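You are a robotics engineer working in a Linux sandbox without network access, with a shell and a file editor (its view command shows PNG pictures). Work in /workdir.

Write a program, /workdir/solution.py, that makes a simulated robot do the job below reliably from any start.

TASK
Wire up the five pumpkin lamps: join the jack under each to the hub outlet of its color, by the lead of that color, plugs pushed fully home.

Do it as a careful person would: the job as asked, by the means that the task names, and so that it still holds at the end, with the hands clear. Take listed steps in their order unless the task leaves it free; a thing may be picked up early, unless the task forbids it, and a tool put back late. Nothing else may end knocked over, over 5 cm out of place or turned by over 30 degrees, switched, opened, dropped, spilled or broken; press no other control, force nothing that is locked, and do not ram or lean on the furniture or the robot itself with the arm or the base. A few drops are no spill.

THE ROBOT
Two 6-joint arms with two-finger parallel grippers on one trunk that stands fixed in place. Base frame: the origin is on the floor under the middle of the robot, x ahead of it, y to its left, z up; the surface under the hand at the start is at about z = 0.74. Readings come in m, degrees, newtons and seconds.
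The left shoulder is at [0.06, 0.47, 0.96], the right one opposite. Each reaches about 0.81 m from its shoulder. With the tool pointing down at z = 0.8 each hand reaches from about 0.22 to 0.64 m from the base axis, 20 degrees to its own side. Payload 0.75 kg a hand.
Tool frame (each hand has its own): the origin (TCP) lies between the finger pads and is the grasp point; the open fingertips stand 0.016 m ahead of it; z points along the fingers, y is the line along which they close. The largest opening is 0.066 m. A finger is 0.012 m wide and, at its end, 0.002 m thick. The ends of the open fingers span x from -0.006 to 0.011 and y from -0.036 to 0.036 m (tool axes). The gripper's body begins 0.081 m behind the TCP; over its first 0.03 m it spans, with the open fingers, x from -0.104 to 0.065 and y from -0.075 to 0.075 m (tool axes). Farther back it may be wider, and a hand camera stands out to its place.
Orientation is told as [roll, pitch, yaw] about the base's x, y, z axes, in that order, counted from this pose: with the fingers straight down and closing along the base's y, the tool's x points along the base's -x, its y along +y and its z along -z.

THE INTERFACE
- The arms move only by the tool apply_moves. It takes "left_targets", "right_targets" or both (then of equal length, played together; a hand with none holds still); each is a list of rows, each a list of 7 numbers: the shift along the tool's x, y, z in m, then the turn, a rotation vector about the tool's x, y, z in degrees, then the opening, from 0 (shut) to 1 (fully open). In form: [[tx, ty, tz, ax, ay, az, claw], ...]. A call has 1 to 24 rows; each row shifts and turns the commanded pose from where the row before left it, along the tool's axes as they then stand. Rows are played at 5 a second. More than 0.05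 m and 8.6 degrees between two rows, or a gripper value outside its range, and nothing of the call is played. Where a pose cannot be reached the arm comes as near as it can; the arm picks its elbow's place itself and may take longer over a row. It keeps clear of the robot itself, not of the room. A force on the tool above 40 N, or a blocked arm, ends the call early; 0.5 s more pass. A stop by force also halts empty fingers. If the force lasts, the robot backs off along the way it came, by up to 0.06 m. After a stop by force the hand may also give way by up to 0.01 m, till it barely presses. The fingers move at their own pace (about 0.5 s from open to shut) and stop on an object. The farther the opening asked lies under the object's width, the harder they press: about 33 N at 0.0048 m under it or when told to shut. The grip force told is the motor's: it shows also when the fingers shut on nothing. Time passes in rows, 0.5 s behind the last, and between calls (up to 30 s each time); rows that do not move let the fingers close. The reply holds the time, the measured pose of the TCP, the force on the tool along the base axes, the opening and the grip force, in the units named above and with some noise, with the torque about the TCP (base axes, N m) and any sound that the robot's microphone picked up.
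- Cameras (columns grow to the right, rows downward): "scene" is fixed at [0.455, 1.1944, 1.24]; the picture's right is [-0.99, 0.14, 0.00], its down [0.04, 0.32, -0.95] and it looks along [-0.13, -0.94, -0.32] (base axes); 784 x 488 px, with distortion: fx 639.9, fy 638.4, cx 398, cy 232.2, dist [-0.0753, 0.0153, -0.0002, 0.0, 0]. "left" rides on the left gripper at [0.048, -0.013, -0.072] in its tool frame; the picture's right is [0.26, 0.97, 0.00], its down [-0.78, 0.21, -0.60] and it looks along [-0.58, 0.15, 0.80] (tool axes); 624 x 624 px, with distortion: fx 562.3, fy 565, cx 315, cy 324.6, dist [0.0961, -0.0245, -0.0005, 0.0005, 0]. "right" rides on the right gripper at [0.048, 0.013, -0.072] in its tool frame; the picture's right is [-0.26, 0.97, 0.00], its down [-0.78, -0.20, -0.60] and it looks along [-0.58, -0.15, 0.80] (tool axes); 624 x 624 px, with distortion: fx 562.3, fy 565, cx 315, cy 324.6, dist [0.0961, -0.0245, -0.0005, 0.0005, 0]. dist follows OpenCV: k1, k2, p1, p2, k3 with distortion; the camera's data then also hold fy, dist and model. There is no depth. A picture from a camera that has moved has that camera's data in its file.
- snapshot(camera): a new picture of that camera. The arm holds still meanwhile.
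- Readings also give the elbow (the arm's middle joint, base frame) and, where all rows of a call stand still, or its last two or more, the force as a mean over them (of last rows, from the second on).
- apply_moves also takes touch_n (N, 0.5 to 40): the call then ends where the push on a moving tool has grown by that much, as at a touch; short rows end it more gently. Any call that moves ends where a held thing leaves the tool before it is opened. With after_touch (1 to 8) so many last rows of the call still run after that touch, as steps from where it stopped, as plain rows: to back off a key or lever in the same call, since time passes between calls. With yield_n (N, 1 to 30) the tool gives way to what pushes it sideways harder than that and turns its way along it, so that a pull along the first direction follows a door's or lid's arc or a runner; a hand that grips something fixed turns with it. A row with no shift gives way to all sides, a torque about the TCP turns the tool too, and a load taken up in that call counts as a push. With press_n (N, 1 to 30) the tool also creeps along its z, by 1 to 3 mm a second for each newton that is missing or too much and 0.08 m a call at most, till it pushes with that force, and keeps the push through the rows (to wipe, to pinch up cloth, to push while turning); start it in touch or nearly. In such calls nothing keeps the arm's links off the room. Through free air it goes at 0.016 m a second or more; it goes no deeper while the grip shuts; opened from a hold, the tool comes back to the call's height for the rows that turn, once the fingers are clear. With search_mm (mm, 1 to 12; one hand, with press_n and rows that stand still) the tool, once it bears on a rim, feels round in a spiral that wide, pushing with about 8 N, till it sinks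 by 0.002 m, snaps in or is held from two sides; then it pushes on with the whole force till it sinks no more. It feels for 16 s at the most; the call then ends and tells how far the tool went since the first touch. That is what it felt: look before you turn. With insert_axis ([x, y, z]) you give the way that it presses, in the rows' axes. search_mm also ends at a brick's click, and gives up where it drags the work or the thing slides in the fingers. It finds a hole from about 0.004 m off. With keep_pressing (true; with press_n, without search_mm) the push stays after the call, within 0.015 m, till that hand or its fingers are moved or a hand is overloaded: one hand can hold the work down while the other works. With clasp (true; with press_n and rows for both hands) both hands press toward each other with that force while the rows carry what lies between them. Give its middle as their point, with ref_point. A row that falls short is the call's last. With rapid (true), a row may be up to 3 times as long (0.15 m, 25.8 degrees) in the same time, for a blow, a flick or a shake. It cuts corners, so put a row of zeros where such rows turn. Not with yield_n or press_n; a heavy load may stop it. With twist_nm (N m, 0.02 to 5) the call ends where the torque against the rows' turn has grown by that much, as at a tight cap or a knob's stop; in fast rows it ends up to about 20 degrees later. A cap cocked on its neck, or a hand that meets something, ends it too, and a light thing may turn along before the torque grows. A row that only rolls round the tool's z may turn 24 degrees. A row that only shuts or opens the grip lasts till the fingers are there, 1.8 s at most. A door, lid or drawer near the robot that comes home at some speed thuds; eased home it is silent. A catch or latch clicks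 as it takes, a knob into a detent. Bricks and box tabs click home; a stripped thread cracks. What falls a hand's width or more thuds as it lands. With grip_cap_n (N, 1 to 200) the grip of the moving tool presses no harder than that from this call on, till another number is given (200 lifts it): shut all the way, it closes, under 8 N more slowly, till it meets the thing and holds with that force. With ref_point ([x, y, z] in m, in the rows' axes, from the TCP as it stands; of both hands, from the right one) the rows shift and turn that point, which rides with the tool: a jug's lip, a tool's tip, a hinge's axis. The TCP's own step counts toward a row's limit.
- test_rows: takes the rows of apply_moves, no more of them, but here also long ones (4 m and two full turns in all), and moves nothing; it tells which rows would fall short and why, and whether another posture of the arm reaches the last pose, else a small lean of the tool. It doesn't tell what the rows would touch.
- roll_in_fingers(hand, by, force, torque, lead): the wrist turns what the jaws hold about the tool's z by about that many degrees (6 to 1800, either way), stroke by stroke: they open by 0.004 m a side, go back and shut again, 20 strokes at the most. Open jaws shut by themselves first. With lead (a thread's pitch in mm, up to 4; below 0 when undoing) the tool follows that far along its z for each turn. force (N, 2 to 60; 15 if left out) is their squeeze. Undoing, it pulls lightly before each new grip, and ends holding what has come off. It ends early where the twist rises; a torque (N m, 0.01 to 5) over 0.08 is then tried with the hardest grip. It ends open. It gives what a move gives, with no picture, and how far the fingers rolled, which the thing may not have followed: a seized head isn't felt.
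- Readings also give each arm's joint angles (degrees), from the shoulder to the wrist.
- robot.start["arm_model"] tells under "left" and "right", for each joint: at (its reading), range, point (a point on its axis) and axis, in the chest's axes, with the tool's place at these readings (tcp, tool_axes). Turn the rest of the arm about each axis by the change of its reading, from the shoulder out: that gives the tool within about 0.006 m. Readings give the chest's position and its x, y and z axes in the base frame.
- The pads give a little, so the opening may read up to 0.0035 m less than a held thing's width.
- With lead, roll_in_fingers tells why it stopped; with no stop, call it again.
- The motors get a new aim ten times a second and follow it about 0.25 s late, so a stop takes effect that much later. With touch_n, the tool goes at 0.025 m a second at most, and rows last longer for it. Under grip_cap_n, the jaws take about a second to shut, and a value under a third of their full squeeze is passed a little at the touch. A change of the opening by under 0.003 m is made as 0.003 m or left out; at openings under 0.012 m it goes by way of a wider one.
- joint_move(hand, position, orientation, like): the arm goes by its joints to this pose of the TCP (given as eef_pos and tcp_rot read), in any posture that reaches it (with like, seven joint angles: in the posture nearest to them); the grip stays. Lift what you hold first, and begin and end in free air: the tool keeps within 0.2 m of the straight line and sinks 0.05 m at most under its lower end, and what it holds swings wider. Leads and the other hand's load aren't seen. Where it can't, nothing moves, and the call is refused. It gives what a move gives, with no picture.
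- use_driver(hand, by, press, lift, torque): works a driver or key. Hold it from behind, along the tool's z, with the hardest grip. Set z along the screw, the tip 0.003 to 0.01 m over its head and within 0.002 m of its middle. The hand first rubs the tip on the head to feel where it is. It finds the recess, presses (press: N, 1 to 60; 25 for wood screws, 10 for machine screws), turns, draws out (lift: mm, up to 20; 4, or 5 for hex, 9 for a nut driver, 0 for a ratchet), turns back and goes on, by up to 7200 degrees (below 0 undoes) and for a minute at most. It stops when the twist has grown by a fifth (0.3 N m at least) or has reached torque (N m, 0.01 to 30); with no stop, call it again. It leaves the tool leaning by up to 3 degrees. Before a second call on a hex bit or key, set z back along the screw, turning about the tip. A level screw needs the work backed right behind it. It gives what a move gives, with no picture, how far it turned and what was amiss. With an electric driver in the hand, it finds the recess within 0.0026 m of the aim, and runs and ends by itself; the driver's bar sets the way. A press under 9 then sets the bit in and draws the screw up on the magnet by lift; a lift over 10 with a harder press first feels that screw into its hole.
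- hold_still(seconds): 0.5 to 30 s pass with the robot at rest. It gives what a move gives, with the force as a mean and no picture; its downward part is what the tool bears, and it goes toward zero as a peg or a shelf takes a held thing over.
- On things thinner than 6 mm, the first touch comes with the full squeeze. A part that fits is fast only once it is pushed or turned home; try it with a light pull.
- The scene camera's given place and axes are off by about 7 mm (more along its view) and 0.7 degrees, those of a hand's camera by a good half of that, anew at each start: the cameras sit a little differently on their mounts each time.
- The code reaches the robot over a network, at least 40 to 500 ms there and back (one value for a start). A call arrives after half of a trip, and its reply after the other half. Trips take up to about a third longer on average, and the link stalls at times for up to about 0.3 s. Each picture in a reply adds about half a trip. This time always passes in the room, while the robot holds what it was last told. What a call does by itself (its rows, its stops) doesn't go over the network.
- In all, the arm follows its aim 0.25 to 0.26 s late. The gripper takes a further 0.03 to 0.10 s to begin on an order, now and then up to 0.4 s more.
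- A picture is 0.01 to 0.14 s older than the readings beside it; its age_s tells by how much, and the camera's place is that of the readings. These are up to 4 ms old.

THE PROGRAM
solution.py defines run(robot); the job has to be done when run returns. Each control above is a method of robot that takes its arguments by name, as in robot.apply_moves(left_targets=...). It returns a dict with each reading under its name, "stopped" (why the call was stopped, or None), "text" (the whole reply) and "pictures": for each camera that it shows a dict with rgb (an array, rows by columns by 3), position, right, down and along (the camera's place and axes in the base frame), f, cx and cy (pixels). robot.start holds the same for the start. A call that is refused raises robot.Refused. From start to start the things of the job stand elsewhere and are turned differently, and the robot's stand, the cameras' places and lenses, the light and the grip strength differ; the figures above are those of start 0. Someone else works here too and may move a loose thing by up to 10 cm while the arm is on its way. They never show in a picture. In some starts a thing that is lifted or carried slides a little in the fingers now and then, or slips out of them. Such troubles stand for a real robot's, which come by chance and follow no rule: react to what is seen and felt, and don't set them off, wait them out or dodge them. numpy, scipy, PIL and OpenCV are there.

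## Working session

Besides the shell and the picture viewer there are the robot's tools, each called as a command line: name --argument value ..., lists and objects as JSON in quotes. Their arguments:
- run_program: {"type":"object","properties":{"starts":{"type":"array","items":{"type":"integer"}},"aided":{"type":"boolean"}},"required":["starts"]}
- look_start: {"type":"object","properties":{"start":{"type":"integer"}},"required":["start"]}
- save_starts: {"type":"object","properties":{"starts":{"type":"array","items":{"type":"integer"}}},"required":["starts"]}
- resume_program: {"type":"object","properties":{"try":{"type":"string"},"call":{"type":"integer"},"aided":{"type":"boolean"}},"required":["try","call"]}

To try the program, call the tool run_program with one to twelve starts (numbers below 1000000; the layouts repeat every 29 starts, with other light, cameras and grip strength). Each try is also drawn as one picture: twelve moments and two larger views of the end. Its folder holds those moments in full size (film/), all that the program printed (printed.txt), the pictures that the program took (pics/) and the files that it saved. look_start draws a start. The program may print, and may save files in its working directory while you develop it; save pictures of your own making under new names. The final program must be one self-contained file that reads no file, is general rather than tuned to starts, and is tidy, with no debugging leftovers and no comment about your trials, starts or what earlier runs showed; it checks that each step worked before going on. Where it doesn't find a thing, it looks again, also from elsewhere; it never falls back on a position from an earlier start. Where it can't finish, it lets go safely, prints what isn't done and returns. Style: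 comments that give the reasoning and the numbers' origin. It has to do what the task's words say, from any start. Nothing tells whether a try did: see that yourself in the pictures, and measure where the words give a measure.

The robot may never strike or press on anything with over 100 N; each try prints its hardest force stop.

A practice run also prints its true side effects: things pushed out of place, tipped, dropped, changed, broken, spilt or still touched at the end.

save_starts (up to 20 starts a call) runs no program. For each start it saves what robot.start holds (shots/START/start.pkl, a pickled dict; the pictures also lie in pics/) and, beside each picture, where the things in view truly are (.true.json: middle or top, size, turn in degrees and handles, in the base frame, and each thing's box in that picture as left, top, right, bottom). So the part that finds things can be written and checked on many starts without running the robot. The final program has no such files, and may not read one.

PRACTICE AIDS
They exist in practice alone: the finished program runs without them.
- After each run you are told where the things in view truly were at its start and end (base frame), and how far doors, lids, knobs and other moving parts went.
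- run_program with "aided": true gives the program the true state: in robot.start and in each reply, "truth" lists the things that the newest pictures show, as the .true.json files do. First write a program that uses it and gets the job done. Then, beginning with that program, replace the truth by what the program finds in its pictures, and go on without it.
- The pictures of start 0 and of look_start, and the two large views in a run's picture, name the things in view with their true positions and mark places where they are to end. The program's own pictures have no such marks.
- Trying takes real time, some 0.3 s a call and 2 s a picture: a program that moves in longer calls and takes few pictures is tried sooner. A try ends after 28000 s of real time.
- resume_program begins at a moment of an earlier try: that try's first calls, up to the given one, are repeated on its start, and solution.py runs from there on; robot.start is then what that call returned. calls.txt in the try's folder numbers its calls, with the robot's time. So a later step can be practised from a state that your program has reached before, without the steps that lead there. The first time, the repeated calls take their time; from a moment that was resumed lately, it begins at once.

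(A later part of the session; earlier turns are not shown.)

run_program --starts '[4,6,7,12,13,14,15,16,17,18]'

```text
start 4: the program ran to its end; ended at 933 s after 644 calls; force stops 0; side effects: none; picture: runs/024_start4/film.png
truly, at the start (base frame, m): orange lead middle [0.383, -0.271, 0.744]; orange lead plug middle [0.282, -0.372, 0.746], turned 155.0 degrees; orange lead plug middle [0.316, -0.4, 0.746], turned 154.0 degrees; green lead middle [0.424, 0.39, 0.742]; green lead plug middle [0.415, 0.246, 0.746], turned 46.0 degrees; green lead plug middle [0.456, 0.249, 0.746], turned 178.0 degrees; white lead middle [0.309, -0.265, 0.742]; white lead plug middle [0.254, -0.132, 0.746], turned 39.0 degrees; white lead plug middle [0.294, -0.121, 0.746], turned -174.0 degrees; purple lead middle [0.405, 0.122, 0.742]; purple lead plug middle [0.365, 0.0, 0.746], turned 145.0 degrees; purple lead plug middle [0.399, -0.024, 0.746], turned 143.0 degrees; yellow lead middle [0.284, 0.205, 0.742]; yellow lead plug middle [0.267, 0.349, 0.746], turned 175.0 degrees; yellow lead plug middle [0.309, 0.348, 0.746], turned 174.0 degrees; battery hub switch middle [0.523, -0.096, 0.802], slid to 0.012 (shut 0.0, open 0.012)
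truly, at the end (base frame, m): orange lead middle [0.4, 0.176, 0.775]; orange lead plug middle [0.476, 0.047, 0.77], turned -88.0 degrees; orange lead plug middle [0.536, 0.26, 0.824], turned 85.0 degrees; green lead middle [0.38, 0.12, 0.762]; green lead plug middle [0.536, 0.13, 0.823], turned 111.0 degrees; green lead plug middle [0.476, 0.096, 0.769], turned 109.0 degrees; white lead middle [0.39, -0.01, 0.768]; white lead plug middle [0.476, -0.096, 0.77], turned -89.0 degrees; white lead plug middle [0.535, 0.0, 0.823], turned 81.0 degrees; purple lead middle [0.392, -0.091, 0.765]; purple lead plug middle [0.476, 0.0, 0.77], turned 89.0 degrees; purple lead plug middle [0.536, -0.13, 0.823], turned 98.0 degrees; yellow lead middle [0.405, -0.173, 0.774]; yellow lead plug middle [0.476, -0.048, 0.77], turned -90.0 degrees; yellow lead plug middle [0.536, -0.26, 0.824], turned 58.0 degrees; battery hub switch middle [0.523, -0.096, 0.802], slid to 0.012 (shut 0.0, open 0.012)
truly, parts that move: battery hub switch slides from 0 (shut) to 12 (open) mm: 12 at the start, 12 to 12 on the way, 12 at the end
All five lamps are wired up.

start 6: the program ran to its end; ended at 1154 s after 721 calls; force stops 0; side effects: none; picture: runs/024_start6/film.png
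truly, at the start (base frame, m): orange lead middle [0.277, -0.249, 0.742]; orange lead plug middle [0.236, -0.387, 0.746], turned 169.0 degrees; orange lead plug middle [0.278, -0.393, 0.746], turned 168.0 degrees; green lead middle [0.306, 0.282, 0.742]; green lead plug middle [0.237, 0.154, 0.746], turned -6.0 degrees; green lead plug middle [0.276, 0.14, 0.746], turned 154.0 degrees; white lead middle [0.425, -0.252, 0.742]; white lead plug middle [0.386, -0.123, 0.746], turned 27.0 degrees; white lead plug middle [0.424, -0.104, 0.746], turned -157.0 degrees; purple lead middle [0.304, 0.094, 0.742]; purple lead plug middle [0.263, -0.045, 0.746], turned 167.0 degrees; purple lead plug middle [0.304, -0.051, 0.746], turned 167.0 degrees; yellow lead middle [0.287, 0.41, 0.742]; yellow lead plug middle [0.298, 0.555, 0.746], turned 163.0 degrees; yellow lead plug middle [0.339, 0.545, 0.746], turned 163.0 degrees; battery hub switch middle [0.473, -0.046, 0.802], slid to 0.012 (shut 0.0, open 0.012)
truly, at the end (base frame, m): orange lead middle [0.347, 0.227, 0.769]; orange lead plug middle [0.486, 0.311, 0.823], turned -97.0 degrees; orange lead plug middle [0.426, 0.098, 0.769], turned -95.0 degrees; green lead middle [0.35, 0.226, 0.771]; green lead plug middle [0.426, 0.146, 0.77], turned -84.0 degrees; green lead plug middle [0.487, 0.18, 0.824], turned 88.0 degrees; white lead middle [0.338, 0.038, 0.765]; white lead plug middle [0.426, -0.046, 0.77], turned 87.0 degrees; white lead plug middle [0.486, 0.05, 0.824], turned 88.0 degrees; purple lead middle [0.33, -0.046, 0.762]; purple lead plug middle [0.486, -0.081, 0.824], turned 94.0 degrees; purple lead plug middle [0.426, 0.05, 0.769], turned -108.0 degrees; yellow lead middle [0.345, -0.124, 0.77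]; yellow lead plug middle [0.486, -0.21, 0.825], turned 105.0 degrees; yellow lead plug middle [0.427, 0.002, 0.77], turned 89.0 degrees; battery hub switch middle [0.473, -0.046, 0.802], slid to 0.012 (shut 0.0, open 0.012)
truly, parts that move: battery hub switch slides from 0 (shut) to 12 (open) mm: 12 at the start, 12 to 12 on the way, 12 at the end
Setback: the plug didn't go into the purple jack.
Setback: the left arm was stopped: stopped in row 1 (left hand): the held thing left the tool; the commanded pose is now the measured one.
The plug in the green jack has come loose.
All five lamps are wired up.

start 7: the program ran to its end; ended at 1041 s after 715 calls; force stops 0; side effects: none; picture: runs/024_start7/film.png
truly, at the start (base frame, m): orange lead middle [0.214, -0.371, 0.742]; green lead middle [0.327, 0.367, 0.742]; green lead plug middle [0.356, 0.225, 0.746], turned 32.0 degrees; green lead plug middle [0.395, 0.239, 0.746], turned -166.0 degrees; white lead middle [0.368, -0.464, 0.742]; white lead plug middle [0.422, -0.329, 0.746], turned -9.0 degrees; white lead plug middle [0.459, -0.35, 0.746], turned 144.0 degrees; purple lead middle [0.329, -0.031, 0.742]; purple lead plug middle [0.328, -0.175, 0.746], turned -175.0 degrees; purple lead plug middle [0.369, -0.169, 0.746], turned -176.0 degrees; yellow lead middle [0.209, 0.245, 0.742]; yellow lead plug middle [0.188, 0.388, 0.746], turned 176.0 degrees; yellow lead plug middle [0.23, 0.388, 0.746], turned 176.0 degrees; battery hub switch middle [0.473, -0.146, 0.802], slid to 0.012 (shut 0.0, open 0.012)
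truly, at the end (base frame, m): orange lead middle [0.331, 0.12, 0.767]; orange lead plug middle [0.426, -0.002, 0.77], turned 101.0 degrees; orange lead plug middle [0.486, 0.21, 0.824], turned -96.0 degrees; green lead middle [0.339, 0.106, 0.764]; green lead plug middle [0.486, 0.08, 0.824], turned 99.0 degrees; green lead plug middle [0.426, 0.046, 0.769], turned -100.0 degrees; white lead middle [0.345, -0.048, 0.767]; white lead plug middle [0.486, -0.05, 0.824], turned -77.0 degrees; white lead plug middle [0.427, -0.146, 0.77], turned 89.0 degrees; purple lead middle [0.341, -0.151, 0.766]; purple lead plug middle [0.427, -0.05, 0.77], turned 92.0 degrees; purple lead plug middle [0.486, -0.18, 0.824], turned 99.0 degrees; yellow lead middle [0.249, 0.049, 0.747]; yellow lead plug middle [0.188, 0.288, 0.746], turned 173.0 degrees; yellow lead plug middle [0.427, -0.098, 0.77], turned -88.0 degrees
truly, parts that move: battery hub switch slides from 0 (shut) to 12 (open) mm: 12 at the start, 12 to 12 on the way, 12 at the end
Setback: the plug didn't go into the green jack.
Setback: the yellow cord offers no hold.
Setback: the yellow cord offers no hold.
Setback: the yellow cord offers no hold.
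Setback: the yellow cord offers no hold.
Setback: the yellow cord offers no hold.
Setback: the yellow cord offers no hold.
Not done: the yellow jack.

start 12: the program ran to its end; ended at 1193 s after 743 calls; force stops 0; side effects: none; picture: runs/024_start12/film.png
truly, at the start (base frame, m): orange lead middle [0.259, -0.285, 0.742]; orange lead plug middle [0.269, -0.429, 0.746], turned -171.0 degrees; orange lead plug middle [0.31, -0.42, 0.746], turned -171.0 degrees; green lead middle [0.473, 0.382, 0.742]; green lead plug middle [0.46, 0.238, 0.746], turned 16.0 degrees; green lead plug middle [0.502, 0.24, 0.746], turned -177.0 degrees; white lead middle [0.438, -0.311, 0.742]; white lead plug middle [0.472, -0.171, 0.746], turned 0.0 degrees; white lead plug middle [0.511, -0.186, 0.746], turned 153.0 degrees; purple lead middle [0.338, -0.056, 0.742]; purple lead plug middle [0.38, -0.194, 0.746], turned -154.0 degrees; purple lead plug middle [0.418, -0.176, 0.746], turned -158.0 degrees; yellow lead middle [0.328, 0.174, 0.742]; yellow lead plug middle [0.283, 0.312, 0.746], turned -174.0 degrees; yellow lead plug middle [0.325, 0.319, 0.746], turned -175.0 degrees; battery hub switch middle [0.523, -0.096, 0.802], slid to 0.012 (shut 0.0, open 0.012)
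truly, at the end (base frame, m): orange lead middle [0.381, 0.172, 0.766]; orange lead plug middle [0.476, 0.048, 0.77], turned -90.0 degrees; orange lead plug middle [0.536, 0.26, 0.823], turned -102.0 degrees; green lead middle [0.422, 0.034, 0.773]; green lead plug middle [0.476, 0.096, 0.769], turned -101.0 degrees; green lead plug middle [0.536, 0.13, 0.824], turned -97.0 degrees; white lead middle [0.404, -0.074, 0.769]; white lead plug middle [0.476, -0.096, 0.77], turned -83.0 degrees; white lead plug middle [0.536, -0.001, 0.824], turned 93.0 degrees; purple lead middle [0.38, -0.098, 0.762]; purple lead plug middle [0.536, -0.13, 0.824], turned -96.0 degrees; purple lead plug middle [0.476, 0.0, 0.77], turned -163.0 degrees; yellow lead middle [0.415, -0.129, 0.78]; yellow lead plug middle [0.476, -0.048, 0.77], turned -90.0 degrees; yellow lead plug middle [0.537, -0.26, 0.824], turned 90.0 degrees; battery hub switch middle [0.523, -0.096, 0.802], slid to 0.012 (shut 0.0, open 0.012)
truly, parts that move: battery hub switch slides from 0 (shut) to 12 (open) mm: 12 at the start, 12 to 12 on the way, 12 at the end
Setback: the yellow plug needs another grip.
Setback: the fingers missed the yellow plug.
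Setback: the yellow plug needs another grip.
The plug in the green jack has come loose.
All five lamps are wired up.

start 13: the program ran to its end; ended at 863 s after 653 calls; force stops 0; side effects: none; picture: runs/024_start13/film.png
truly, at the start (base frame, m): orange lead middle [0.401, -0.323, 0.743]; orange lead plug middle [0.386, -0.467, 0.746], turned -179.0 degrees; orange lead plug middle [0.427, -0.465, 0.746], turned -176.0 degrees; green lead middle [0.305, 0.144, 0.743]; green lead plug middle [0.27, 0.005, 0.746], turned -5.0 degrees; green lead plug middle [0.311, -0.002, 0.746], turned -4.0 degrees; white lead middle [0.337, -0.332, 0.742]; white lead plug middle [0.251, -0.217, 0.746], turned 50.0 degrees; white lead plug middle [0.288, -0.198, 0.746], turned 22.0 degrees; purple lead middle [0.372, -0.174, 0.743]; purple lead plug middle [0.433, -0.305, 0.746], turned 25.0 degrees; purple lead plug middle [0.466, -0.283, 0.746], turned -152.0 degrees; yellow lead middle [0.334, 0.2, 0.743]; yellow lead plug middle [0.262, 0.324, 0.746], turned -164.0 degrees; yellow lead plug middle [0.302, 0.342, 0.746], turned -159.0 degrees; battery hub switch middle [0.523, -0.196, 0.802], slid to 0.012 (shut 0.0, open 0.012)
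truly, at the end (base frame, m): orange lead middle [0.417, -0.003, 0.791]; orange lead plug middle [0.536, 0.16, 0.824], turned 89.0 degrees; orange lead plug middle [0.476, -0.052, 0.77], turned 94.0 degrees; green lead middle [0.412, -0.048, 0.793]; green lead plug middle [0.476, -0.004, 0.769], turned 94.0 degrees; green lead plug middle [0.536, 0.03, 0.824], turned 89.0 degrees; white lead middle [0.378, -0.164, 0.782]; white lead plug middle [0.476, -0.196, 0.77], turned -84.0 degrees; purple lead middle [0.375, -0.18, 0.783]; purple lead plug middle [0.537, -0.23, 0.824], turned 109.0 degrees; purple lead plug middle [0.476, -0.1, 0.77], turned 102.0 degrees; yellow lead middle [0.415, -0.213, 0.785]; yellow lead plug middle [0.477, -0.148, 0.77], turned 90.0 degrees; yellow lead plug middle [0.536, -0.36, 0.824], turned 89.0 degrees; battery hub switch middle [0.523, -0.196, 0.802], slid to 0.012 (shut 0.0, open 0.012)
truly, parts that move: battery hub switch slides from 0 (shut) to 12 (open) mm: 12 at the start, 12 to 12 on the way, 12 at the end
All five lamps are wired up.

start 14: the program ran to its end; ended at 1278 s after 744 calls; force stops 0; side effects: none; picture: runs/024_start14/film.png
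truly, at the start (base frame, m): orange lead middle [0.332, -0.205, 0.742]; orange lead plug middle [0.325, -0.349, 0.746], turned -177.0 degrees; orange lead plug middle [0.367, -0.345, 0.746], turned -178.0 degrees; green lead middle [0.499, 0.353, 0.742]; green lead plug middle [0.442, 0.224, 0.746], turned -16.0 degrees; green lead plug middle [0.481, 0.209, 0.746], turned 157.0 degrees; white lead middle [0.411, -0.304, 0.742]; white lead plug middle [0.369, -0.166, 0.746], turned 8.0 degrees; white lead plug middle [0.411, -0.16, 0.746], turned -177.0 degrees; purple lead middle [0.466, -0.039, 0.742]; purple lead plug middle [0.485, -0.147, 0.746], turned 145.0 degrees; purple lead plug middle [0.521, -0.169, 0.746], turned 146.0 degrees; yellow lead middle [0.359, 0.362, 0.742]; yellow lead plug middle [0.28, 0.483, 0.746], turned -159.0 degrees; yellow lead plug middle [0.318, 0.501, 0.746], turned -159.0 degrees; battery hub switch middle [0.523, -0.046, 0.802], slid to 0.012 (shut 0.0, open 0.012)
truly, at the end (base frame, m): orange lead middle [0.398, 0.221, 0.772]; orange lead plug middle [0.535, 0.31, 0.824], turned 116.0 degrees; orange lead plug middle [0.476, 0.097, 0.77], turned -88.0 degrees; green lead middle [0.377, 0.189, 0.765]; green lead plug middle [0.476, 0.146, 0.769], turned 104.0 degrees; green lead plug middle [0.536, 0.18, 0.824], turned -92.0 degrees; white lead middle [0.376, 0.023, 0.764]; white lead plug middle [0.536, 0.05, 0.823], turned -84.0 degrees; white lead plug middle [0.476, -0.046, 0.77], turned 89.0 degrees; purple lead middle [0.454, 0.029, 0.768]; purple lead plug middle [0.536, -0.08, 0.824], turned -90.0 degrees; purple lead plug middle [0.476, 0.05, 0.769], turned -100.0 degrees; yellow lead middle [0.4, -0.125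, 0.775]; yellow lead plug middle [0.476, 0.002, 0.77], turned -90.0 degrees; yellow lead plug middle [0.536, -0.21, 0.824], turned 90.0 degrees; battery hub switch middle [0.523, -0.046, 0.802], slid to 0.012 (shut 0.0, open 0.012)
truly, parts that move: battery hub switch slides from 0 (shut) to 12 (open) mm: 12 at the start, 12 to 12 on the way, 12 at the end
Setback: the plug didn't go into the white jack.
All five lamps are wired up.

start 15: the program ran to its end; ended at 1060 s after 763 calls; force stops 0; side effects: none; picture: runs/024_start15/film.png
truly, at the start (base frame, m): orange lead middle [0.29, -0.227, 0.742]; orange lead plug middle [0.286, -0.372, 0.746], turned -176.0 degrees; orange lead plug middle [0.328, -0.367, 0.746], turned -177.0 degrees; green lead middle [0.374, 0.395, 0.743]; green lead plug middle [0.386, 0.247, 0.746], turned 28.0 degrees; green lead plug middle [0.423, 0.265, 0.746], turned -157.0 degrees; white lead middle [0.41, -0.353, 0.742]; white lead plug middle [0.37, -0.214, 0.746], turned 29.0 degrees; white lead plug middle [0.412, -0.208, 0.746], turned -178.0 degrees; purple lead middle [0.386, 0.108, 0.743]; purple lead plug middle [0.328, -0.032, 0.746], turned 165.0 degrees; purple lead plug middle [0.373, -0.028, 0.746], turned 160.0 degrees; yellow lead middle [0.364, 0.259, 0.743]; yellow lead plug middle [0.275, 0.373, 0.746], turned -154.0 degrees; yellow lead plug middle [0.312, 0.394, 0.746], turned -152.0 degrees; battery hub switch middle [0.523, -0.096, 0.802], slid to 0.012 (shut 0.0, open 0.012)
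truly, at the end (base frame, m): orange lead middle [0.4, 0.175, 0.769]; orange lead plug middle [0.536, 0.26, 0.824], turned -68.0 degrees; orange lead plug middle [0.476, 0.047, 0.77], turned -90.0 degrees; green lead middle [0.414, 0.188, 0.766]; green lead plug middle [0.536, 0.13, 0.824], turned -87.0 degrees; green lead plug middle [0.476, 0.096, 0.77], turned 78.0 degrees; white lead middle [0.404, -0.064, 0.769]; white lead plug middle [0.536, 0.0, 0.824], turned 80.0 degrees; white lead plug middle [0.476, -0.096, 0.769], turned -71.0 degrees; purple lead middle [0.404, -0.102, 0.763]; purple lead plug middle [0.536, -0.13, 0.824], turned -99.0 degrees; purple lead plug middle [0.476, 0.0, 0.77], turned 110.0 degrees; yellow lead middle [0.416, -0.148, 0.778]; yellow lead plug middle [0.476, -0.047, 0.77], turned -96.0 degrees; yellow lead plug middle [0.536, -0.26, 0.824], turned 91.0 degrees; battery hub switch middle [0.523, -0.096, 0.802], slid to 0.012 (shut 0.0, open 0.012)
truly, parts that move: battery hub switch slides from 0 (shut) to 12 (open) mm: 12 at the start, 12 to 12 on the way, 12 at the end
Setback: the plug didn't go into the purple jack.
The plug in the green jack has come loose.
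All five lamps are wired up.

start 16: the program ran to its end; ended at 1093 s after 700 calls; force stops 0; side effects: none; picture: runs/024_start16/film.png
truly, at the start (base frame, m): orange lead middle [0.315, -0.266, 0.743]; orange lead plug middle [0.221, -0.372, 0.746], turned -27.0 degrees; orange lead plug middle [0.253, -0.399, 0.746], turned -33.0 degrees; green lead middle [0.339, 0.247, 0.742]; green lead plug middle [0.335, 0.103, 0.746], turned 19.0 degrees; green lead plug middle [0.376, 0.108, 0.746], turned -179.0 degrees; white lead middle [0.378, -0.525, 0.742]; white lead plug middle [0.405, -0.382, 0.746], turned 2.0 degrees; white lead plug middle [0.445, -0.396, 0.746], turned 156.0 degrees; purple lead middle [0.336, -0.149, 0.743]; purple lead plug middle [0.354, -0.296, 0.746], turned -168.0 degrees; purple lead plug middle [0.394, -0.277, 0.746], turned -14.0 degrees; yellow lead middle [0.24, 0.138, 0.742]; yellow lead plug middle [0.215, 0.28, 0.746], turned 178.0 degrees; yellow lead plug middle [0.257, 0.281, 0.746], turned 177.0 degrees; battery hub switch middle [0.473, -0.196, 0.802], slid to 0.012 (shut 0.0, open 0.012)
truly, at the end (base frame, m): orange lead middle [0.358, 0.047, 0.789]; orange lead plug middle [0.427, -0.052, 0.77], turned -94.0 degrees; orange lead plug middle [0.486, 0.16, 0.824], turned 90.0 degrees; green lead middle [0.34, -0.017, 0.764]; green lead plug middle [0.487, 0.03, 0.824], turned -92.0 degrees; green lead plug middle [0.426, -0.004, 0.769], turned 140.0 degrees; white lead middle [0.354, -0.092, 0.764]; white lead plug middle [0.486, -0.1, 0.824], turned -65.0 degrees; white lead plug middle [0.426, -0.196, 0.77], turned 51.0 degrees; purple lead middle [0.36, -0.123, 0.774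]; purple lead plug middle [0.487, -0.23, 0.824], turned 92.0 degrees; purple lead plug middle [0.426, -0.1, 0.77], turned 98.0 degrees; yellow lead middle [0.371, -0.279, 0.764]; yellow lead plug middle [0.427, -0.148, 0.77], turned -89.0 degrees; yellow lead plug middle [0.486, -0.36, 0.824], turned 94.0 degrees; battery hub switch middle [0.473, -0.196, 0.802], slid to 0.012 (shut 0.0, open 0.012)
truly, parts that move: battery hub switch slides from 0 (shut) to 12 (open) mm: 12 at the start, 12 to 12 on the way, 12 at the end
Setback: the plug didn't go into the yellow outlet.
Setback: the yellow plug needs another grip.
The plug in the purple jack has come loose.
All five lamps are wired up.

start 17: the program ran to its end; ended at 1335 s after 823 calls; force stops 0; side effects: none; picture: runs/024_start17/film.png
truly, at the start (base frame, m): orange lead middle [0.325, -0.239, 0.742]; orange lead plug middle [0.272, -0.362, 0.746], turned 142.0 degrees; orange lead plug middle [0.306, -0.386, 0.746], turned 144.0 degrees; green lead middle [0.528, 0.444, 0.742]; green lead plug middle [0.427, 0.34, 0.746], turned -24.0 degrees; green lead plug middle [0.461, 0.316, 0.746], turned 139.0 degrees; white lead middle [0.373, -0.308, 0.742]; white lead plug middle [0.364, -0.161, 0.746], turned 14.0 degrees; white lead plug middle [0.405, -0.172, 0.746], turned 163.0 degrees; purple lead middle [0.415, 0.066, 0.742]; purple lead plug middle [0.39, -0.077, 0.746], turned 176.0 degrees; purple lead plug middle [0.432, -0.077, 0.746], turned 175.0 degrees; yellow lead middle [0.331, 0.298, 0.742]; yellow lead plug middle [0.265, 0.427, 0.746], turned -165.0 degrees; yellow lead plug middle [0.304, 0.44, 0.746], turned -166.0 degrees; battery hub switch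 middle [0.523, -0.046, 0.802], slid to 0.012 (shut 0.0, open 0.012)
truly, at the end (base frame, m): orange lead middle [0.404, 0.224, 0.781]; orange lead plug middle [0.477, 0.098, 0.77], turned 91.0 degrees; orange lead plug middle [0.536, 0.31, 0.824], turned 89.0 degrees; green lead middle [0.382, 0.201, 0.764]; green lead plug middle [0.476, 0.146, 0.77], turned 101.0 degrees; green lead plug middle [0.536, 0.18, 0.823], turned 103.0 degrees; white lead middle [0.375, 0.015, 0.766]; white lead plug middle [0.536, 0.049, 0.824], turned 90.0 degrees; white lead plug middle [0.476, -0.046, 0.77], turned -87.0 degrees; purple lead middle [0.381, -0.047, 0.761]; purple lead plug middle [0.536, -0.08, 0.823], turned 114.0 degrees; purple lead plug middle [0.476, 0.05, 0.77], turned 115.0 degrees; yellow lead middle [0.406, -0.116, 0.773]; yellow lead plug middle [0.476, 0.002, 0.77], turned -98.0 degrees; yellow lead plug middle [0.536, -0.21, 0.824], turned -89.0 degrees; battery hub switch middle [0.523, -0.046, 0.802], slid to 0.012 (shut 0.0, open 0.012)
truly, parts that move: battery hub switch slides from 0 (shut) to 12 (open) mm: 12 at the start, 12 to 12 on the way, 12 at the end
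Setback: the plug didn't go into the purple jack.
Setback: the plug didn't go into the purple jack.
Setback: the plug didn't go into the orange outlet.
All five lamps are wired up.

start 18: the program ran to its end; ended at 993 s after 732 calls; force stops 0; side effects: none; picture: runs/024_start18/film.png
truly, at the start (base frame, m): orange lead middle [0.319, -0.381, 0.742]; orange lead plug middle [0.283, -0.521, 0.746], turned 172.0 degrees; orange lead plug middle [0.325, -0.525, 0.746], turned 170.0 degrees; green lead middle [0.357, 0.322, 0.742]; green lead plug middle [0.382, 0.179, 0.746], turned 32.0 degrees; green lead plug middle [0.422, 0.192, 0.746], turned -168.0 degrees; white lead middle [0.48, -0.482, 0.742]; white lead plug middle [0.465, -0.338, 0.746], turned 19.0 degrees; white lead plug middle [0.507, -0.339, 0.746], turned 172.0 degrees; purple lead middle [0.387, -0.113, 0.742]; purple lead plug middle [0.425, -0.253, 0.746], turned -160.0 degrees; purple lead plug middle [0.464, -0.236, 0.746], turned -160.0 degrees; yellow lead middle [0.245, 0.244, 0.742]; yellow lead plug middle [0.251, 0.388, 0.746], turned 165.0 degrees; yellow lead plug middle [0.293, 0.38, 0.746], turned 164.0 degrees; battery hub switch middle [0.523, -0.146, 0.802], slid to 0.012 (shut 0.0, open 0.012)
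truly, at the end (base frame, m): orange lead middle [0.403, 0.127, 0.778]; orange lead plug middle [0.476, -0.002, 0.77], turned -91.0 degrees; orange lead plug middle [0.536, 0.21, 0.823], turned 83.0 degrees; green lead middle [0.389, 0.108, 0.766]; green lead plug middle [0.536, 0.08, 0.824], turned -105.0 degrees; green lead plug middle [0.476, 0.046, 0.769], turned 102.0 degrees; white lead middle [0.393, -0.048, 0.765]; white lead plug middle [0.476, -0.146, 0.77], turned 75.0 degrees; white lead plug middle [0.536, -0.05, 0.823], turned 80.0 degrees; purple lead middle [0.382, -0.118, 0.765]; yellow lead middle [0.408, -0.227, 0.782]; yellow lead plug middle [0.536, -0.31, 0.824], turned 91.0 degrees
truly, parts that move: battery hub switch slides from 0 (shut) to 12 (open) mm: 12 at the start, 12 to 12 on the way, 12 at the end
All five lamps are wired up.
```

```bash
cd /workdir && grep -n "== slot\|Setback\|plugged\|loose\|tow" runs/024_start7/printed.txt | cut -c1-220
```

```text
1:Setback: the plug didn't go into the green jack.
2:Setback: the yellow cord offers no hold.
3:Setback: the yellow cord offers no hold.
4:Setback: the yellow cord offers no hold.
5:Setback: the yellow cord offers no hold.
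6:Setback: the yellow cord offers no hold.
7:Setback: the yellow cord offers no hold.
```

```bash
cd /workdir && cat src/45_table.py src/50_hand.py src/35_room.py
```

```text
# ---------------------------------------------------------------- what lies on the table

CELL = 0.002
MAP_X, MAP_Y = np.arange(0.1, 0.7, CELL), np.arange(-0.66, 0.66, CELL)
# Views as (arm, distance to its own side, slanted). From 0.38 m straight above, each covers 0.4 m of the table's
# length. The slanted ones, from the robot's side, see under the plugs that stand out from the hub.
VIEWS = [(k, y, False) for k in range(2) for y in (0.09, 0.29, 0.49)]
SLANTED_VIEWS = [(k, y, True) for k in range(2) for y in (0.03, 0.2, 0.4)]


def blocked_mask(pic, camera, boxes):
    """1 where any of the boxes (given in the frame that `camera` is in) shows."""
    mask = np.zeros(pic.rgb.shape[:2], np.uint8)
    for bounds in boxes:
        c = apply(inverse(camera), box_edges(bounds, 0.01))
        c = c[(c[:, 2] > 0.01) & (np.abs(c[:, :2]).max(1) < 3 * c[:, 2])]
        if len(c) > 2:
            cv2.fillPoly(mask, [cv2.convexHull(np.int32(pic.project(c, np.eye(4))))], 1)
    return mask


def same_place(a, b, within=0.015):
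    return a.colour == b.colour and np.linalg.norm(a.middle - b.middle) < within


class Table:
    """The loose plugs and a map of the cords, as last seen. `fresh` holds the views taken, and `recent` the plugs
    seen, since a lead was last moved."""

    def __init__(self, station):
        self.station = station
        self.plugs, self.recent, self.doubted = [], [], []
        self.paint = {colour: np.zeros((len(MAP_X), len(MAP_Y)), bool) for colour in COLOURS}
        self.fresh = set()

    def disturbed(self):
        self.fresh, self.recent = set(), []

    def forget(self, plug):
        self.plugs = [p for p in self.plugs if p is not plug and not same_place(p, plug)]

    def doubt(self, plug):
        """Nothing was there from close by: it has been moved. What is doubted twice in one place is no plug."""
        self.doubted.append(plug)
        self.forget(plug)
        self.disturbed()

    def on_table(self, points, margin=0.0):
        x, y = np.moveaxis(apply(inverse(self.station.fixture), points), -1, 0)[:2]
        back = np.where(np.abs(y) < 0.122, 0, np.where(np.abs(y) < 0.34, 0.0594, 0.2))
        return (x > margin - TABLE_DEPTH) & (x < back - margin) & (np.abs(np.asarray(points)[..., 1]) < 0.64 - margin)

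    def note(self, arm, pic, camera, slanted=False):
        """Take in a picture: what it shows of the table replaces what was known there before the last move."""
        station = self.station
        boxes = [*FIXTURE, *(seated_box(slot) + [[-0.002], [0.002]] for slot in station.filled)]
        hidden = (blocked_mask(pic, inverse(station.fixture) @ camera, boxes) | blocked_mask(pic, camera, BENCH)
                  | finger_mask(pic, arm.cal.mount(), arm.width))
        masks = {colour: mask * (1 - hidden) for colour, mask in paint_masks(pic, arm.table).items()}
        masks["white"] *= 1 - blocked_mask(pic, inverse(station.fixture) @ camera, TABS)

        def in_view(points):
            pixels, depth = pic.project(points, camera), (points - camera[:3, 3]) @ camera[:3, 2]
            u, v = np.moveaxis(np.clip(pixels + 0.5, 0, np.array(hidden.shape[::-1]) - 1).astype(int), -1, 0)
            return pic.inside(pixels, 6) & (hidden[v, u] == 0) & (depth > 0.03) & (depth < 0.5), u, v

        if not slanted:
            cells = np.stack(np.meshgrid(MAP_X, MAP_Y, [TABLE_Z + 2 * CORD_R], indexing="ij"), -1)[:, :, 0]
            shown, u, v = in_view(cells)
            shown &= self.on_table(cells, 0.004)
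            for colour in COLOURS:
                self.paint[colour][shown] = masks[colour][v[shown], u[shown]] > 0.5
        self.plugs = [p for p in self.plugs
                      if p in self.recent or not in_view(np.array([p.face, p.middle, p.tail]))[0].all()]
        found = find_plugs(pic, camera, masks, lambda spot: self.on_table(spot) and np.linalg.norm(spot - camera[:3, 3]) < 0.55, hidden)
        for plug in found:
            if (sum(same_place(plug, p, 0.006) for p in self.doubted) < 2
                    and not any(same_place(plug, p) and p.score > plug.score for p in self.recent)):
                self.update(plug, plug)
        say("view", found)  #dbg
        return found  #dbg

    def update(self, old, new):
        self.forget(old)
        self.plugs.append(new)
        self.recent.append(new)

    def look(self, view):
        station, arm, slanted = self.station, self.station.arms[view[0]], view[2]
        point = np.array([station.place[0] - 0.11, view[1] * arm.side, TABLE_Z])
        self.fresh.add(view)
        seen = station.look_from(arm, point, *((0.32, 0, -5) if slanted else (0.38, 90, -30)))
        if seen is not None:
            self.note(arm, *seen, slanted)

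    def view_of(self, point):
        return min(VIEWS, key=lambda view: abs(view[1] * self.station.arms[view[0]].side - point[1]))

    def painted(self, colours, points):
        """Whether any of these colours lies at each of the points."""
        i = np.clip((points[..., 0] - MAP_X[0]) / CELL + 0.5, 0, len(MAP_X) - 1).astype(int)
        j = np.clip((points[..., 1] - MAP_Y[0]) / CELL + 0.5, 0, len(MAP_Y) - 1).astype(int)
        return np.any([self.paint[colour][i, j] for colour in colours], 0)

    def clutter(self, plug, reach, own=False):
        """Length of cord (m) that lies on the plug or within `reach` beside it; its own cord counts if asked for."""
        along, beside = np.meshgrid(np.arange(-BARREL_L, PIN_L, CELL), np.arange(-reach, reach + 1e-4, CELL))
        points = plug.face + along[..., None] * plug.axis + beside[..., None] * direction(plug.yaw + np.pi / 2)
        cells = self.painted([c for c in COLOURS if c != plug.colour], points)
        if own:
            cells |= self.painted([plug.colour], points) & (np.abs(beside) > BARREL_R + 0.005)
        return cells.sum() * CELL ** 2 / (2 * CORD_R)

    def follow_cord(self, colour, start, other_end=None):
        """The painted points of a cord that hang together with `start` more closely than with its other end, and
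        how far along the cord each lies. Gaps of up to 4 cm, where it passes under something, are bridged, but
        count fivefold in finding the way."""
        i, j = np.nonzero(self.paint[colour])
        points = np.c_[MAP_X[i], MAP_Y[j]]
        for plug in self.plugs:
            points = points[np.linalg.norm(points - plug.face[:2], axis=1) > BARREL_L] if plug.colour == colour else points
        ends = [end[:2] for end in (start, other_end) if end is not None]
        points = np.vstack([*ends, points])
        tree = cKDTree(points)
        steps = tree.sparse_distance_matrix(tree, 0.04, output_type="coo_matrix").tocsr()
        steps.data += 4 * np.maximum(steps.data - 1.5 * CELL, 0)
        cost, before, source = dijkstra(steps, indices=range(len(ends)), return_predecessors=True, min_only=True)
        joined = [k for k in np.argsort(cost) if source[k] == 0 and k > 0]
        lengths = np.zeros(len(points))
        for k in joined:
            lengths[k] = lengths[before[k]] + np.linalg.norm(points[k] - points[before[k]])
        return np.c_[points, np.full(len(points), TABLE_Z + CORD_R)][joined], lengths[joined]


# ---------------------------------------------------------------- grips

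# With the wrist tilted back by 35 degrees the hand clears the pumpkins, and its camera sees plug and ring together.
WORK_TILT = rad(35)
PIN_TIP = np.array([PIN_L, 0, 0])
RELEASE_OPENING = 0.024
GRIP_BEHIND = 0.0115  # from the barrel's face to the middle of the fingers' ends


def nominal_hold(tilt=WORK_TILT, flipped=False, lean=0.0):
    """The frame in the tool's that a plug is meant to have. The fingertips reach 5 mm past its axis, 1 mm short of
    the table (less if the hand leans), and stay 7 mm behind its face, so that they clear the panel at the end."""
    up, ahead = rot_y(tilt) @ -EZ, rot_y(tilt) @ -EX
    depth = min(0.005, (0.0055 - 0.008 * abs(np.sin(lean))) / np.cos(lean))
    middle = TIP_CORNERS.mean(0)
    axis = -ahead if flipped else ahead
    return held_pose(middle + up * (((TIP_CORNERS - middle) @ up).min() + depth) + axis * GRIP_BEHIND, axis)


def bite(held):
    """How far the fingertips reach past a held plug's axis."""
    return -apply(inverse(held), TIP_CORNERS)[:, 2].min()


def hand_on(plug, held, lean=0.0, opening=2 * BARREL_R):
    """The tool's pose that has the plug at `held`, raised as far as keeps the fingertips 0.5 mm off the table."""
    frame = pose(plug.face, rot_z(plug.yaw) @ rot_y(-plug.pitch) @ rot_x(lean))
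    M = frame @ inverse(held)
    lowest = apply(M, TIP_CORNERS)[:, 2].min() - (opening / 2 + FINGER[-1, 3]) * abs(M[2, 1])
    return shifted(M, frame[:3, 2] * max(TABLE_Z + 0.0005 - lowest, 0) / max(frame[2, 2], 0.3))


class Grasp:
    """One way for one arm to take a plug: `lean` is the hand's roll about the plug's axis."""

    def __init__(self, arm, tilt=WORK_TILT, flipped=False, lean=0.0):
        self.arm, self.lean, self.kind = arm, lean, (arm.hand, tilt, flipped)
        self.hold = nominal_hold(tilt, flipped, lean)
        self.opening = 0.030 if abs(lean) < rad(5) else 0.024
        self.for_plugging = tilt == WORK_TILT and not flipped and abs(lean) < rad(16)
        self.oddness = (lean / rad(18)) ** 2 + flipped + abs(tilt - WORK_TILT)

    def tool(self, plug, back=0.0, opening=2 * BARREL_R):
        """The tool's pose, so far back along its fingers. A plug that seems to hover is gripped up to 2 mm deeper:
        too deep a grip still holds, too shallow a one doesn't."""
        lower = Plug(plug.colour, plug.face - EZ * np.clip(plug.clear, 0, 0.002), plug.axis)
        return hand_on(lower, self.hold, self.lean, opening) @ pose(-back * EZ)

    def cost(self, plug, station, least_room=0.004, slack=0.0):
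        """None if the arm can't do it."""
        poses = [self.tool(plug, back) for back in (0, 0.03, 0.065)]
        joints = [self.arm.reach(M, slack) for M in poses[::2]]
        if joints[0] is None or joints[1] is None:
            return None
        room = min(station.clearance(M, self.opening) for M in poses)
        if room < least_room:
            return None
        return self.oddness + strain(joints[0]) / 2 + max(0.012 - room, 0) * 150


def all_grasps(arm):
    return [Grasp(arm, tilt, flipped, lean) for tilt in (WORK_TILT, rad(15), 0, rad(-20)) for flipped in (False, True)
            for lean in rad([0, 8, -8, 15, -15, 22, -22, 28, -28])]


def plugging_pose(jack, held, depth, lean=0.0, above=0.0):
    """The tool's pose that puts the held plug's tip so deep into the jack."""
    return jack @ pose([depth - PIN_L, 0, above], rot_x(lean)) @ inverse(held)


LOOK_DEPTH = -0.028  # from here the barrel shows clear of its ring in the picture
WAY_IN = ((-0.06, 0.035), (LOOK_DEPTH, 0.004), (PIN_L + 0.002, 0.0))  # (depth, height above the jack)


def plugging_lean(station, arm, slot, held):
    """(cost, lean) of the easiest way for this arm to fill the slot, or None. A plug is round, so the hand may
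    lean toward its own shoulder to reach farther."""
    jack, ways = station.slot_pose(slot), []
    for lean in rad(np.arange(-30, 31, 7.5)):
        poses = [plugging_pose(jack, held, depth, lean, above) for depth, above in WAY_IN]
        joints = [arm.reach(M) for M in poses]
        if all(q is not None for q in joints) and station.clearance(poses[-1], 0, fingers=False) > 0.008:
            ways.append((strain(joints[-1]) + (lean / rad(40)) ** 2, lean))
    return min(ways, default=None)


# ---------------------------------------------------------------- pushing a plug home

# A joint that is run through this much has left its dead band and ends at the same side of it each time.
RUN_UP = rad([1, 2.2, 1.5, 2, 1.2, 1.5])
STIFFNESS = np.array([160, 220, 200, 30, 50, 30])  # N m/rad: the motors' torque against their lag


def line_up(arm, jack, held, lean):
    """Bring the pin's tip within a millimetre of the jack's axis, 7 mm before it. Friction forbids small
    corrections, so each one is made with a fresh run-up. Tells how far off the tip still is."""
    def tip(q):
        return apply(inverse(jack) @ arm.cal.tool(q) @ held, PIN_TIP)

    goal = arm.cal.joints(plugging_pose(jack, held, -0.007, lean))
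    for length in (0.015, 0.02, 0.025, 0.03):
        way = goal - arm.cal.joints(plugging_pose(jack, held, -0.007 - length, lean))
        run = np.sign(way) * np.maximum(np.abs(way), RUN_UP)
        if tip(goal - run)[0] < -0.017:
            break
    aim = goal + arm.aim - arm.q - arm.lead + np.sign(run) * DEAD_BAND
    for tries in range(7):
        arm.play([aim - run] * 3 + [aim - run * share for share in np.linspace(7 / 8, 0, 8)])
        off = np.linalg.norm(tip(arm.q)[1:])
        say("   line", tip(arm.q) * 1e3)  #dbg
        if off < 0.001 + 0.0002 * tries:
            break
        aim = aim + (goal - arm.q) * (1 if tries == 0 else 0.6)
    return off


def push_home(arm, jack, held, deepest):
    """Feed the plug along the jack's axis until it snaps. A soft arm that is simply told to go deeper sags, and the
    plug buckles in the pinch; so the tip is steered back to the axis after each step, and what it falls short is
    turned into force along that axis alone. Beyond `deepest` the fingers would only slide on the barrel.
    Tells whether it snapped; the arm is left without load."""
    step, tip, rest, friction = 0.0012, apply(held, PIN_TIP), arm.aim - arm.q, arm.force
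    to_jack = np.kron(np.eye(2), jack[:3, :3].T)
    last, centre, snapped = None, None, False
    for _ in range(45):
        p, J = apply(inverse(jack) @ arm.tool, tip), to_jack @ arm.jacobian(tip)
        push = (friction - arm.force) @ jack[:3, 0]
        say("   push", p * 1e3, "%.1f" % push, arm.force, arm.width)  #dbg
        # A pin enters its hole under 10 N and meets the catch 5 mm deep; one that bears more sooner is on the rim.
        if push > np.interp(p[0], [0.0005, 0.003], [13, 24]) + 20 * (p[0] > 0.003) or np.linalg.norm(arm.force) > 36:
            break
        if centre is None and p[0] > 0.0015:
            centre = p[1:]  # from here on the hole itself tells where its axis is
        off = p[1:] - (0 if centre is None else centre)
        if p[0] > deepest or np.linalg.norm(off) > (0.004 if centre is None else 0.0028) or arm.width < 0.008:
            break
        if (arm.force - friction)[2] < -3.5:
            off[1] = max(off[1], 0)  # the arm already strains upward; more would make it jump when friction lets go
        short = np.clip(step - (p[0] - last), -0.001, 0.002) if last is not None and p[0] > -0.004 else 0
        force = short * (1200 if centre is None else 2000)  # N for each m that it fell short
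        last = p[0]
        try:
            arm.play([arm.aim + np.linalg.solve(J, np.r_[step - 0.7 * short, -0.8 * off, 0, 0, 0]) + J[0] * force / STIFFNESS])
        except Setback:
            return "snap" in arm.text
        if "snap" in arm.text:
            snapped = True
            break
    say("   end", apply(inverse(jack) @ arm.tool, tip) * 1e3, snapped, arm.force)  #dbg
    arm.play([arm.aim, (arm.aim + arm.q + rest) / 2, arm.q + rest])
    return snapped or "snap" in arm.text


# ---------------------------------------------------------------- room for the hand

def box(x, y, z):
    return np.array([x, y, z], float).T


def box_edges(bounds, step=0.008):
    """Points along the twelve edges of a box."""
    axes = [np.linspace(a, b, int((b - a) / step) + 2) for a, b in bounds.T]
    grid = np.stack(np.meshgrid(*axes), -1).reshape(-1, 3)
    return grid[((grid == bounds[0]) | (grid == bounds[1])).sum(1) >= 2]


def box_distance(points, boxes):
    """The least distance of any point from any box; below 0 inside."""
    out = np.maximum(boxes[:, :1] - points, points - boxes[:, 1:])
    return (np.linalg.norm(np.maximum(out, 0), axis=2) + np.minimum(out.max(2), 0)).min()


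# The hand in its tool frame, from the specification and from its silhouettes in the other hand's camera:
# rail, bracket, camera, wrist; and a finger's z, least x, greatest x and outer y beyond half the opening.
HAND_BODY = np.vstack([box_edges(box((-0.036, 0.036), (-0.075, 0.075), (-0.100, -0.081))),
                       box_edges(box((-0.114, -0.036), (-0.026, 0.026), (-0.135, -0.100))),
                       box_edges(box((0.036, 0.065), (-0.026, 0.026), (-0.092, -0.070))),
                       box_edges(box((-0.030, 0.030), (-0.030, 0.030), (-0.230, -0.135)), 0.02)])
FINGER = 1e-3 * np.array([[-81, -28, 28, 28], [-55, -27, 27, 26], [-10, -13, 14, 13.3], [16, -1.5, 8.3, 2]])
TIP_CORNERS = np.array([[-0.0015, 0, 0.016], [0.0083, 0, 0.016]])

# The robot's own bench and the arms' feet, in the base frame.
BENCH = np.array([box((-0.3, 0.18), (-0.63, 0.63), (0.78, 0.838)),
                  box((-0.1, 0.135), (0.395, 0.545), (0.83, 0.99)), box((-0.1, 0.135), (-0.545, -0.395), (0.83, 0.99))])
# In the fixture's frame: the hub, its switch, the riser, the row of pumpkins (flanks, crowns) and their stems.
FIXTURE = np.array([box((0, 0.06), (-0.122, 0.122), (-0.03, 0.03)), box((0.02, 0.046), (-0.115, -0.07), (0.03, 0.04)),
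                    box((0.0594, 0.2), (-0.34, 0.34), (-0.03, 0.077)), box((0.066, 0.19), (-0.32, 0.32), (0.077, 0.145)),
                    box((0.085, 0.17), (-0.31, 0.31), (0.145, 0.175)), box((0.11, 0.14), (-0.28, 0.28), (0.175, 0.2))])
# The bright metal tabs by which hub and riser are screwed down.
TABS = np.array([box(x, sorted(side * np.array(y)), (-0.03, -0.027)) for side in (-1, 1)
                 for x, y in (((0.018, 0.042), (0.122, 0.15)), ((0.115, 0.145), (0.34, 0.37)))])
TABLE_DEPTH = 0.27  # from the hub's face to the table's near edge
ABOVE_CORDS = 0.875  # cords arch from the jacks at z = 0.825; the fingertips hang 16 mm under the TCP, and sag


def finger_points(opening):
    z = np.linspace(FINGER[0, 0], FINGER[-1, 0], 13)
    low, high, outer = (np.interp(z, FINGER[:, 0], FINGER[:, k]) for k in (1, 2, 3))
    return np.vstack([np.c_[low + (high - low) * share, side * (opening / 2 + outer), z]
                      for share in (0, 0.5, 1) for side in (-1, 1)])


def seated_box(slot):
    """A plug that sits in a slot, in the fixture's frame."""
    return SLOTS[slot] + box((-TAIL_L, 0), (-BARREL_R, BARREL_R), (-BARREL_R, BARREL_R))


def strain(q):
    """How awkward a posture is: a nearly straight elbow or wrist makes the arm soft and its steps coarse."""
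    return max(rad(65) - q[2], 0) ** 2 * 12 + max(rad(32) - q[4], 0) ** 2 * 12 + max(abs(q[5]) - rad(140), 0) ** 2 * 4
```

```bash
cd /workdir && cat lg.sh dev/dbg.py; ls runs/024_start7 | head -30; grep -n "== slot\|Setback\|plugged\|loose\|tow" runs/024_start7/log.txt | cut -c1-220
```

```text
#!/bin/bash
# lg.sh RUN FROM TO [extra-exclude]
awk -v a=${2:-0} -v b=${3:-99999} '{n=substr($1,2)+0; if(n>=a&&n<=b)print}' runs/$1/log.txt | grep -v "   push\|    route [0-9]\|   line\|  down\|view \[\]\|heard: snap\|stops so far\|is plugged${4:+\|$4}" | sed -e "s/np.float64//g;s/np.False_/False/;s/array//;s/the commanded pose is now the measured one//;s/(the readings are from after the stop)//" | cut -c1-170
import pickle,time,io,json
np.set_printoptions(precision=1,suppress=True,linewidth=250)
N=[0,0.0]
class Spy:
    def __init__(s,robot): s.r=robot;s.start=robot.start;s.Refused=robot.Refused
    def __getattr__(s,k):
        f=getattr(s.r,k)
        def g(**kw):
            o=f(**kw);N[0]+=1;N[1]=o.get('time',N[1]);return o
        return g
import os,builtins
def say(*a):
    if 'runs' in os.getcwd() or os.getcwd()!='/workdir':
        with open('log.txt','a') as f:builtins.print('[%d]'%N[0],*a,file=f)
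    else:builtins.print('[%d]'%N[0],*a,flush=True)
def print(*a,**k):
    if os.getcwd()!='/workdir':say('PRINT',*a)
    if os.getcwd()=='/workdir' or 'is plugged' not in str(a[0]):builtins.print(*a,**k)
Plug.__repr__=lambda p:'%s(%.1f,%.1f,%.1f,%.0f,%.0f|%.2f)'%(p.colour[0],*(p.face*1e3),np.degrees(p.yaw),np.degrees(p.pitch),p.score)
def odd(arm):
    t=[l for l in arm.text.split('\n') if not l.startswith(('left_','right_','chest','left j','right j','time')) and 'stops so far' not in l]
    if t:say('  !!',t)
_OWN=('Wiring','Station','Table','Arm','Calibration','Chain','Plug','Grasp')
def _flat(o,seen):
    if isinstance(o,Spy):return ('@robot',)
    if type(o).__name__ in _OWN:
        if id(o) not in seen:
            seen[id(o)]=[type(o).__name__,None]
            seen[id(o)][1]={k:([] if k=='finger_views' else _flat(v,seen)) for k,v in o.__dict__.items()}
        return ('@obj',id(o))
    if type(o) in(list,tuple):return type(o)(_flat(v,seen) for v in o)
    return o
def mark(job):
    import gzip
    seen={};root=_flat(job,seen);pickle.dump((root,seen,N[0]),gzip.open('state_%d.pkl'%N[0],'wb'));say('mark t=%.0f'%N[1],sorted(job.station.filled))
def unmark(name,robot=None):
    import gzip
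    root,seen,N[0]=pickle.load(gzip.open(name,'rb'));objs={k:object.__new__(globals()[v[0]]) for k,v in seen.items()}
    def un(o):
        if type(o) is tuple and o and isinstance(o[0],str) and o[0]=='@robot':return robot
        if type(o) is tuple and o and isinstance(o[0],str) and o[0]=='@obj':return objs[o[1]]
        if type(o) in(list,tuple):return type(o)(un(v) for v in o)
        return o
    for k,v in seen.items():objs[k].__dict__.update({a:un(b) for a,b in v[1].items()})
    job=un(root)
    for p in job.table.plugs+job.table.doubted:p.__init__(p.colour,p.face,p.axis,p.score,getattr(p,'eye',None))
    job.__dict__.setdefault("unsure",set())
    for a in job.station.arms:a.__dict__.setdefault("heard_pop",False)
    return job
calls.txt
film
film.png
log.txt
pics
printed.txt
solution.py
state_104.pkl
state_142.pkl
state_181.pkl
state_226.pkl
state_309.pkl
state_312.pkl
state_381.pkl
state_426.pkl
state_467.pkl
state_496.pkl
state_538.pkl
state_557.pkl
state_576.pkl
state_620.pkl
state_647.pkl
state_694.pkl
state_713.pkl
47:[104] == slot 2 purple outlet (p(324.9,-190.5,746.0,-83,-0|0.96), 'right', array([-0.8,  0. ,  0.6]), 'lean 0', True)
78:[142] PRINT The purple outlet is plugged.
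82:[145] == slot 6 purple jack (p(366.6,-184.3,746.0,-83,-0|0.96), 'right', array([-0.8,  0. ,  0.6]), 'lean 8', True)
112:[181] PRINT The purple jack is plugged.
117:[185] == slot 4 green outlet (g(400.1,223.3,746.1,-71,0|1.00), 'left', array([-0.8,  0. ,  0.6]), 'lean 0', True)
150:[226] PRINT The green outlet is plugged.
156:[232] == slot 8 green jack (g(397.0,190.3,746.0,28,-0|1.00), 'left', array([-0.8,  0. ,  0.6]), 'lean 0', True)
218:[302] PRINT Setback: the plug didn't go into the green jack.
228:[316] == slot 8 green jack (g(360.8,165.0,746.1,51,0|0.96), 'left', array([-0.8,  0. ,  0.6]), 'lean 0', True)
286:[381] PRINT The green jack is plugged.
291:[385] == slot 0 white outlet (w(459.0,-342.9,746.0,59,-0|0.91), 'right', array([-0.8,  0. ,  0.6]), 'lean -8', True)
324:[426] PRINT The white outlet is plugged.
328:[429] == slot 7 white jack (w(436.1,-320.2,746.0,-19,-0|0.93), 'right', array([-0.8,  0. ,  0.6]), 'lean 0', True)
360:[467] PRINT The white jack is plugged.
370:[478] == slot 1 yellow outlet (y(232.2,400.4,746.0,90,-0|0.95), 'left', array([-1.,  0.,  0.]), 'lean 15', np.False_)
383:[499] == slot 1 yellow outlet (y(338.9,18.4,746.0,-16,-0|0.94), 'right', array([-0.8,  0. ,  0.6]), 'lean 0', True)
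415:[538] PRINT The yellow outlet is plugged.
430:[557] == slot 5 yellow jack None
431:[557] PRINT Setback: the yellow cord offers no hold.
433:[557] == slot 5 yellow jack None
434:[557] PRINT Setback: the yellow cord offers no hold.
436:[557] == slot 5 yellow jack None
437:[557] PRINT Setback: the yellow cord offers no hold.
439:[557] == slot 3 orange outlet (o(207.0,-529.6,746.0,-83,0|0.94), 'right', array([-1.,  0.,  0.]), 'lean -22', np.False_)
452:[579] == slot 3 orange outlet (o(365.9,-211.5,746.0,13,-0|0.93), 'right', array([-0.8,  0. ,  0.6]), 'lean -8', True)
486:[620] PRINT The orange outlet is plugged.
496:[631] == slot 9 orange jack (o(283.6,-452.2,746.0,-80,-0|1.00), 'right', array([-0.8,  0. ,  0.6]), 'lean -8', False)
508:[651] == slot 9 orange jack (o(354.9,146.3,746.0,46,-0|0.98), 'left', array([-0.8,  0. ,  0.6]), 'lean 0', True)
544:[694] PRINT The orange jack is plugged.
559:[713] == slot 5 yellow jack None
560:[713] PRINT Setback: the yellow cord offers no hold.
562:[713] == slot 5 yellow jack None
563:[713] PRINT Setback: the yellow cord offers no hold.
565:[713] == slot 5 yellow jack None
566:[713] PRINT Setback: the yellow cord offers no hold.
```

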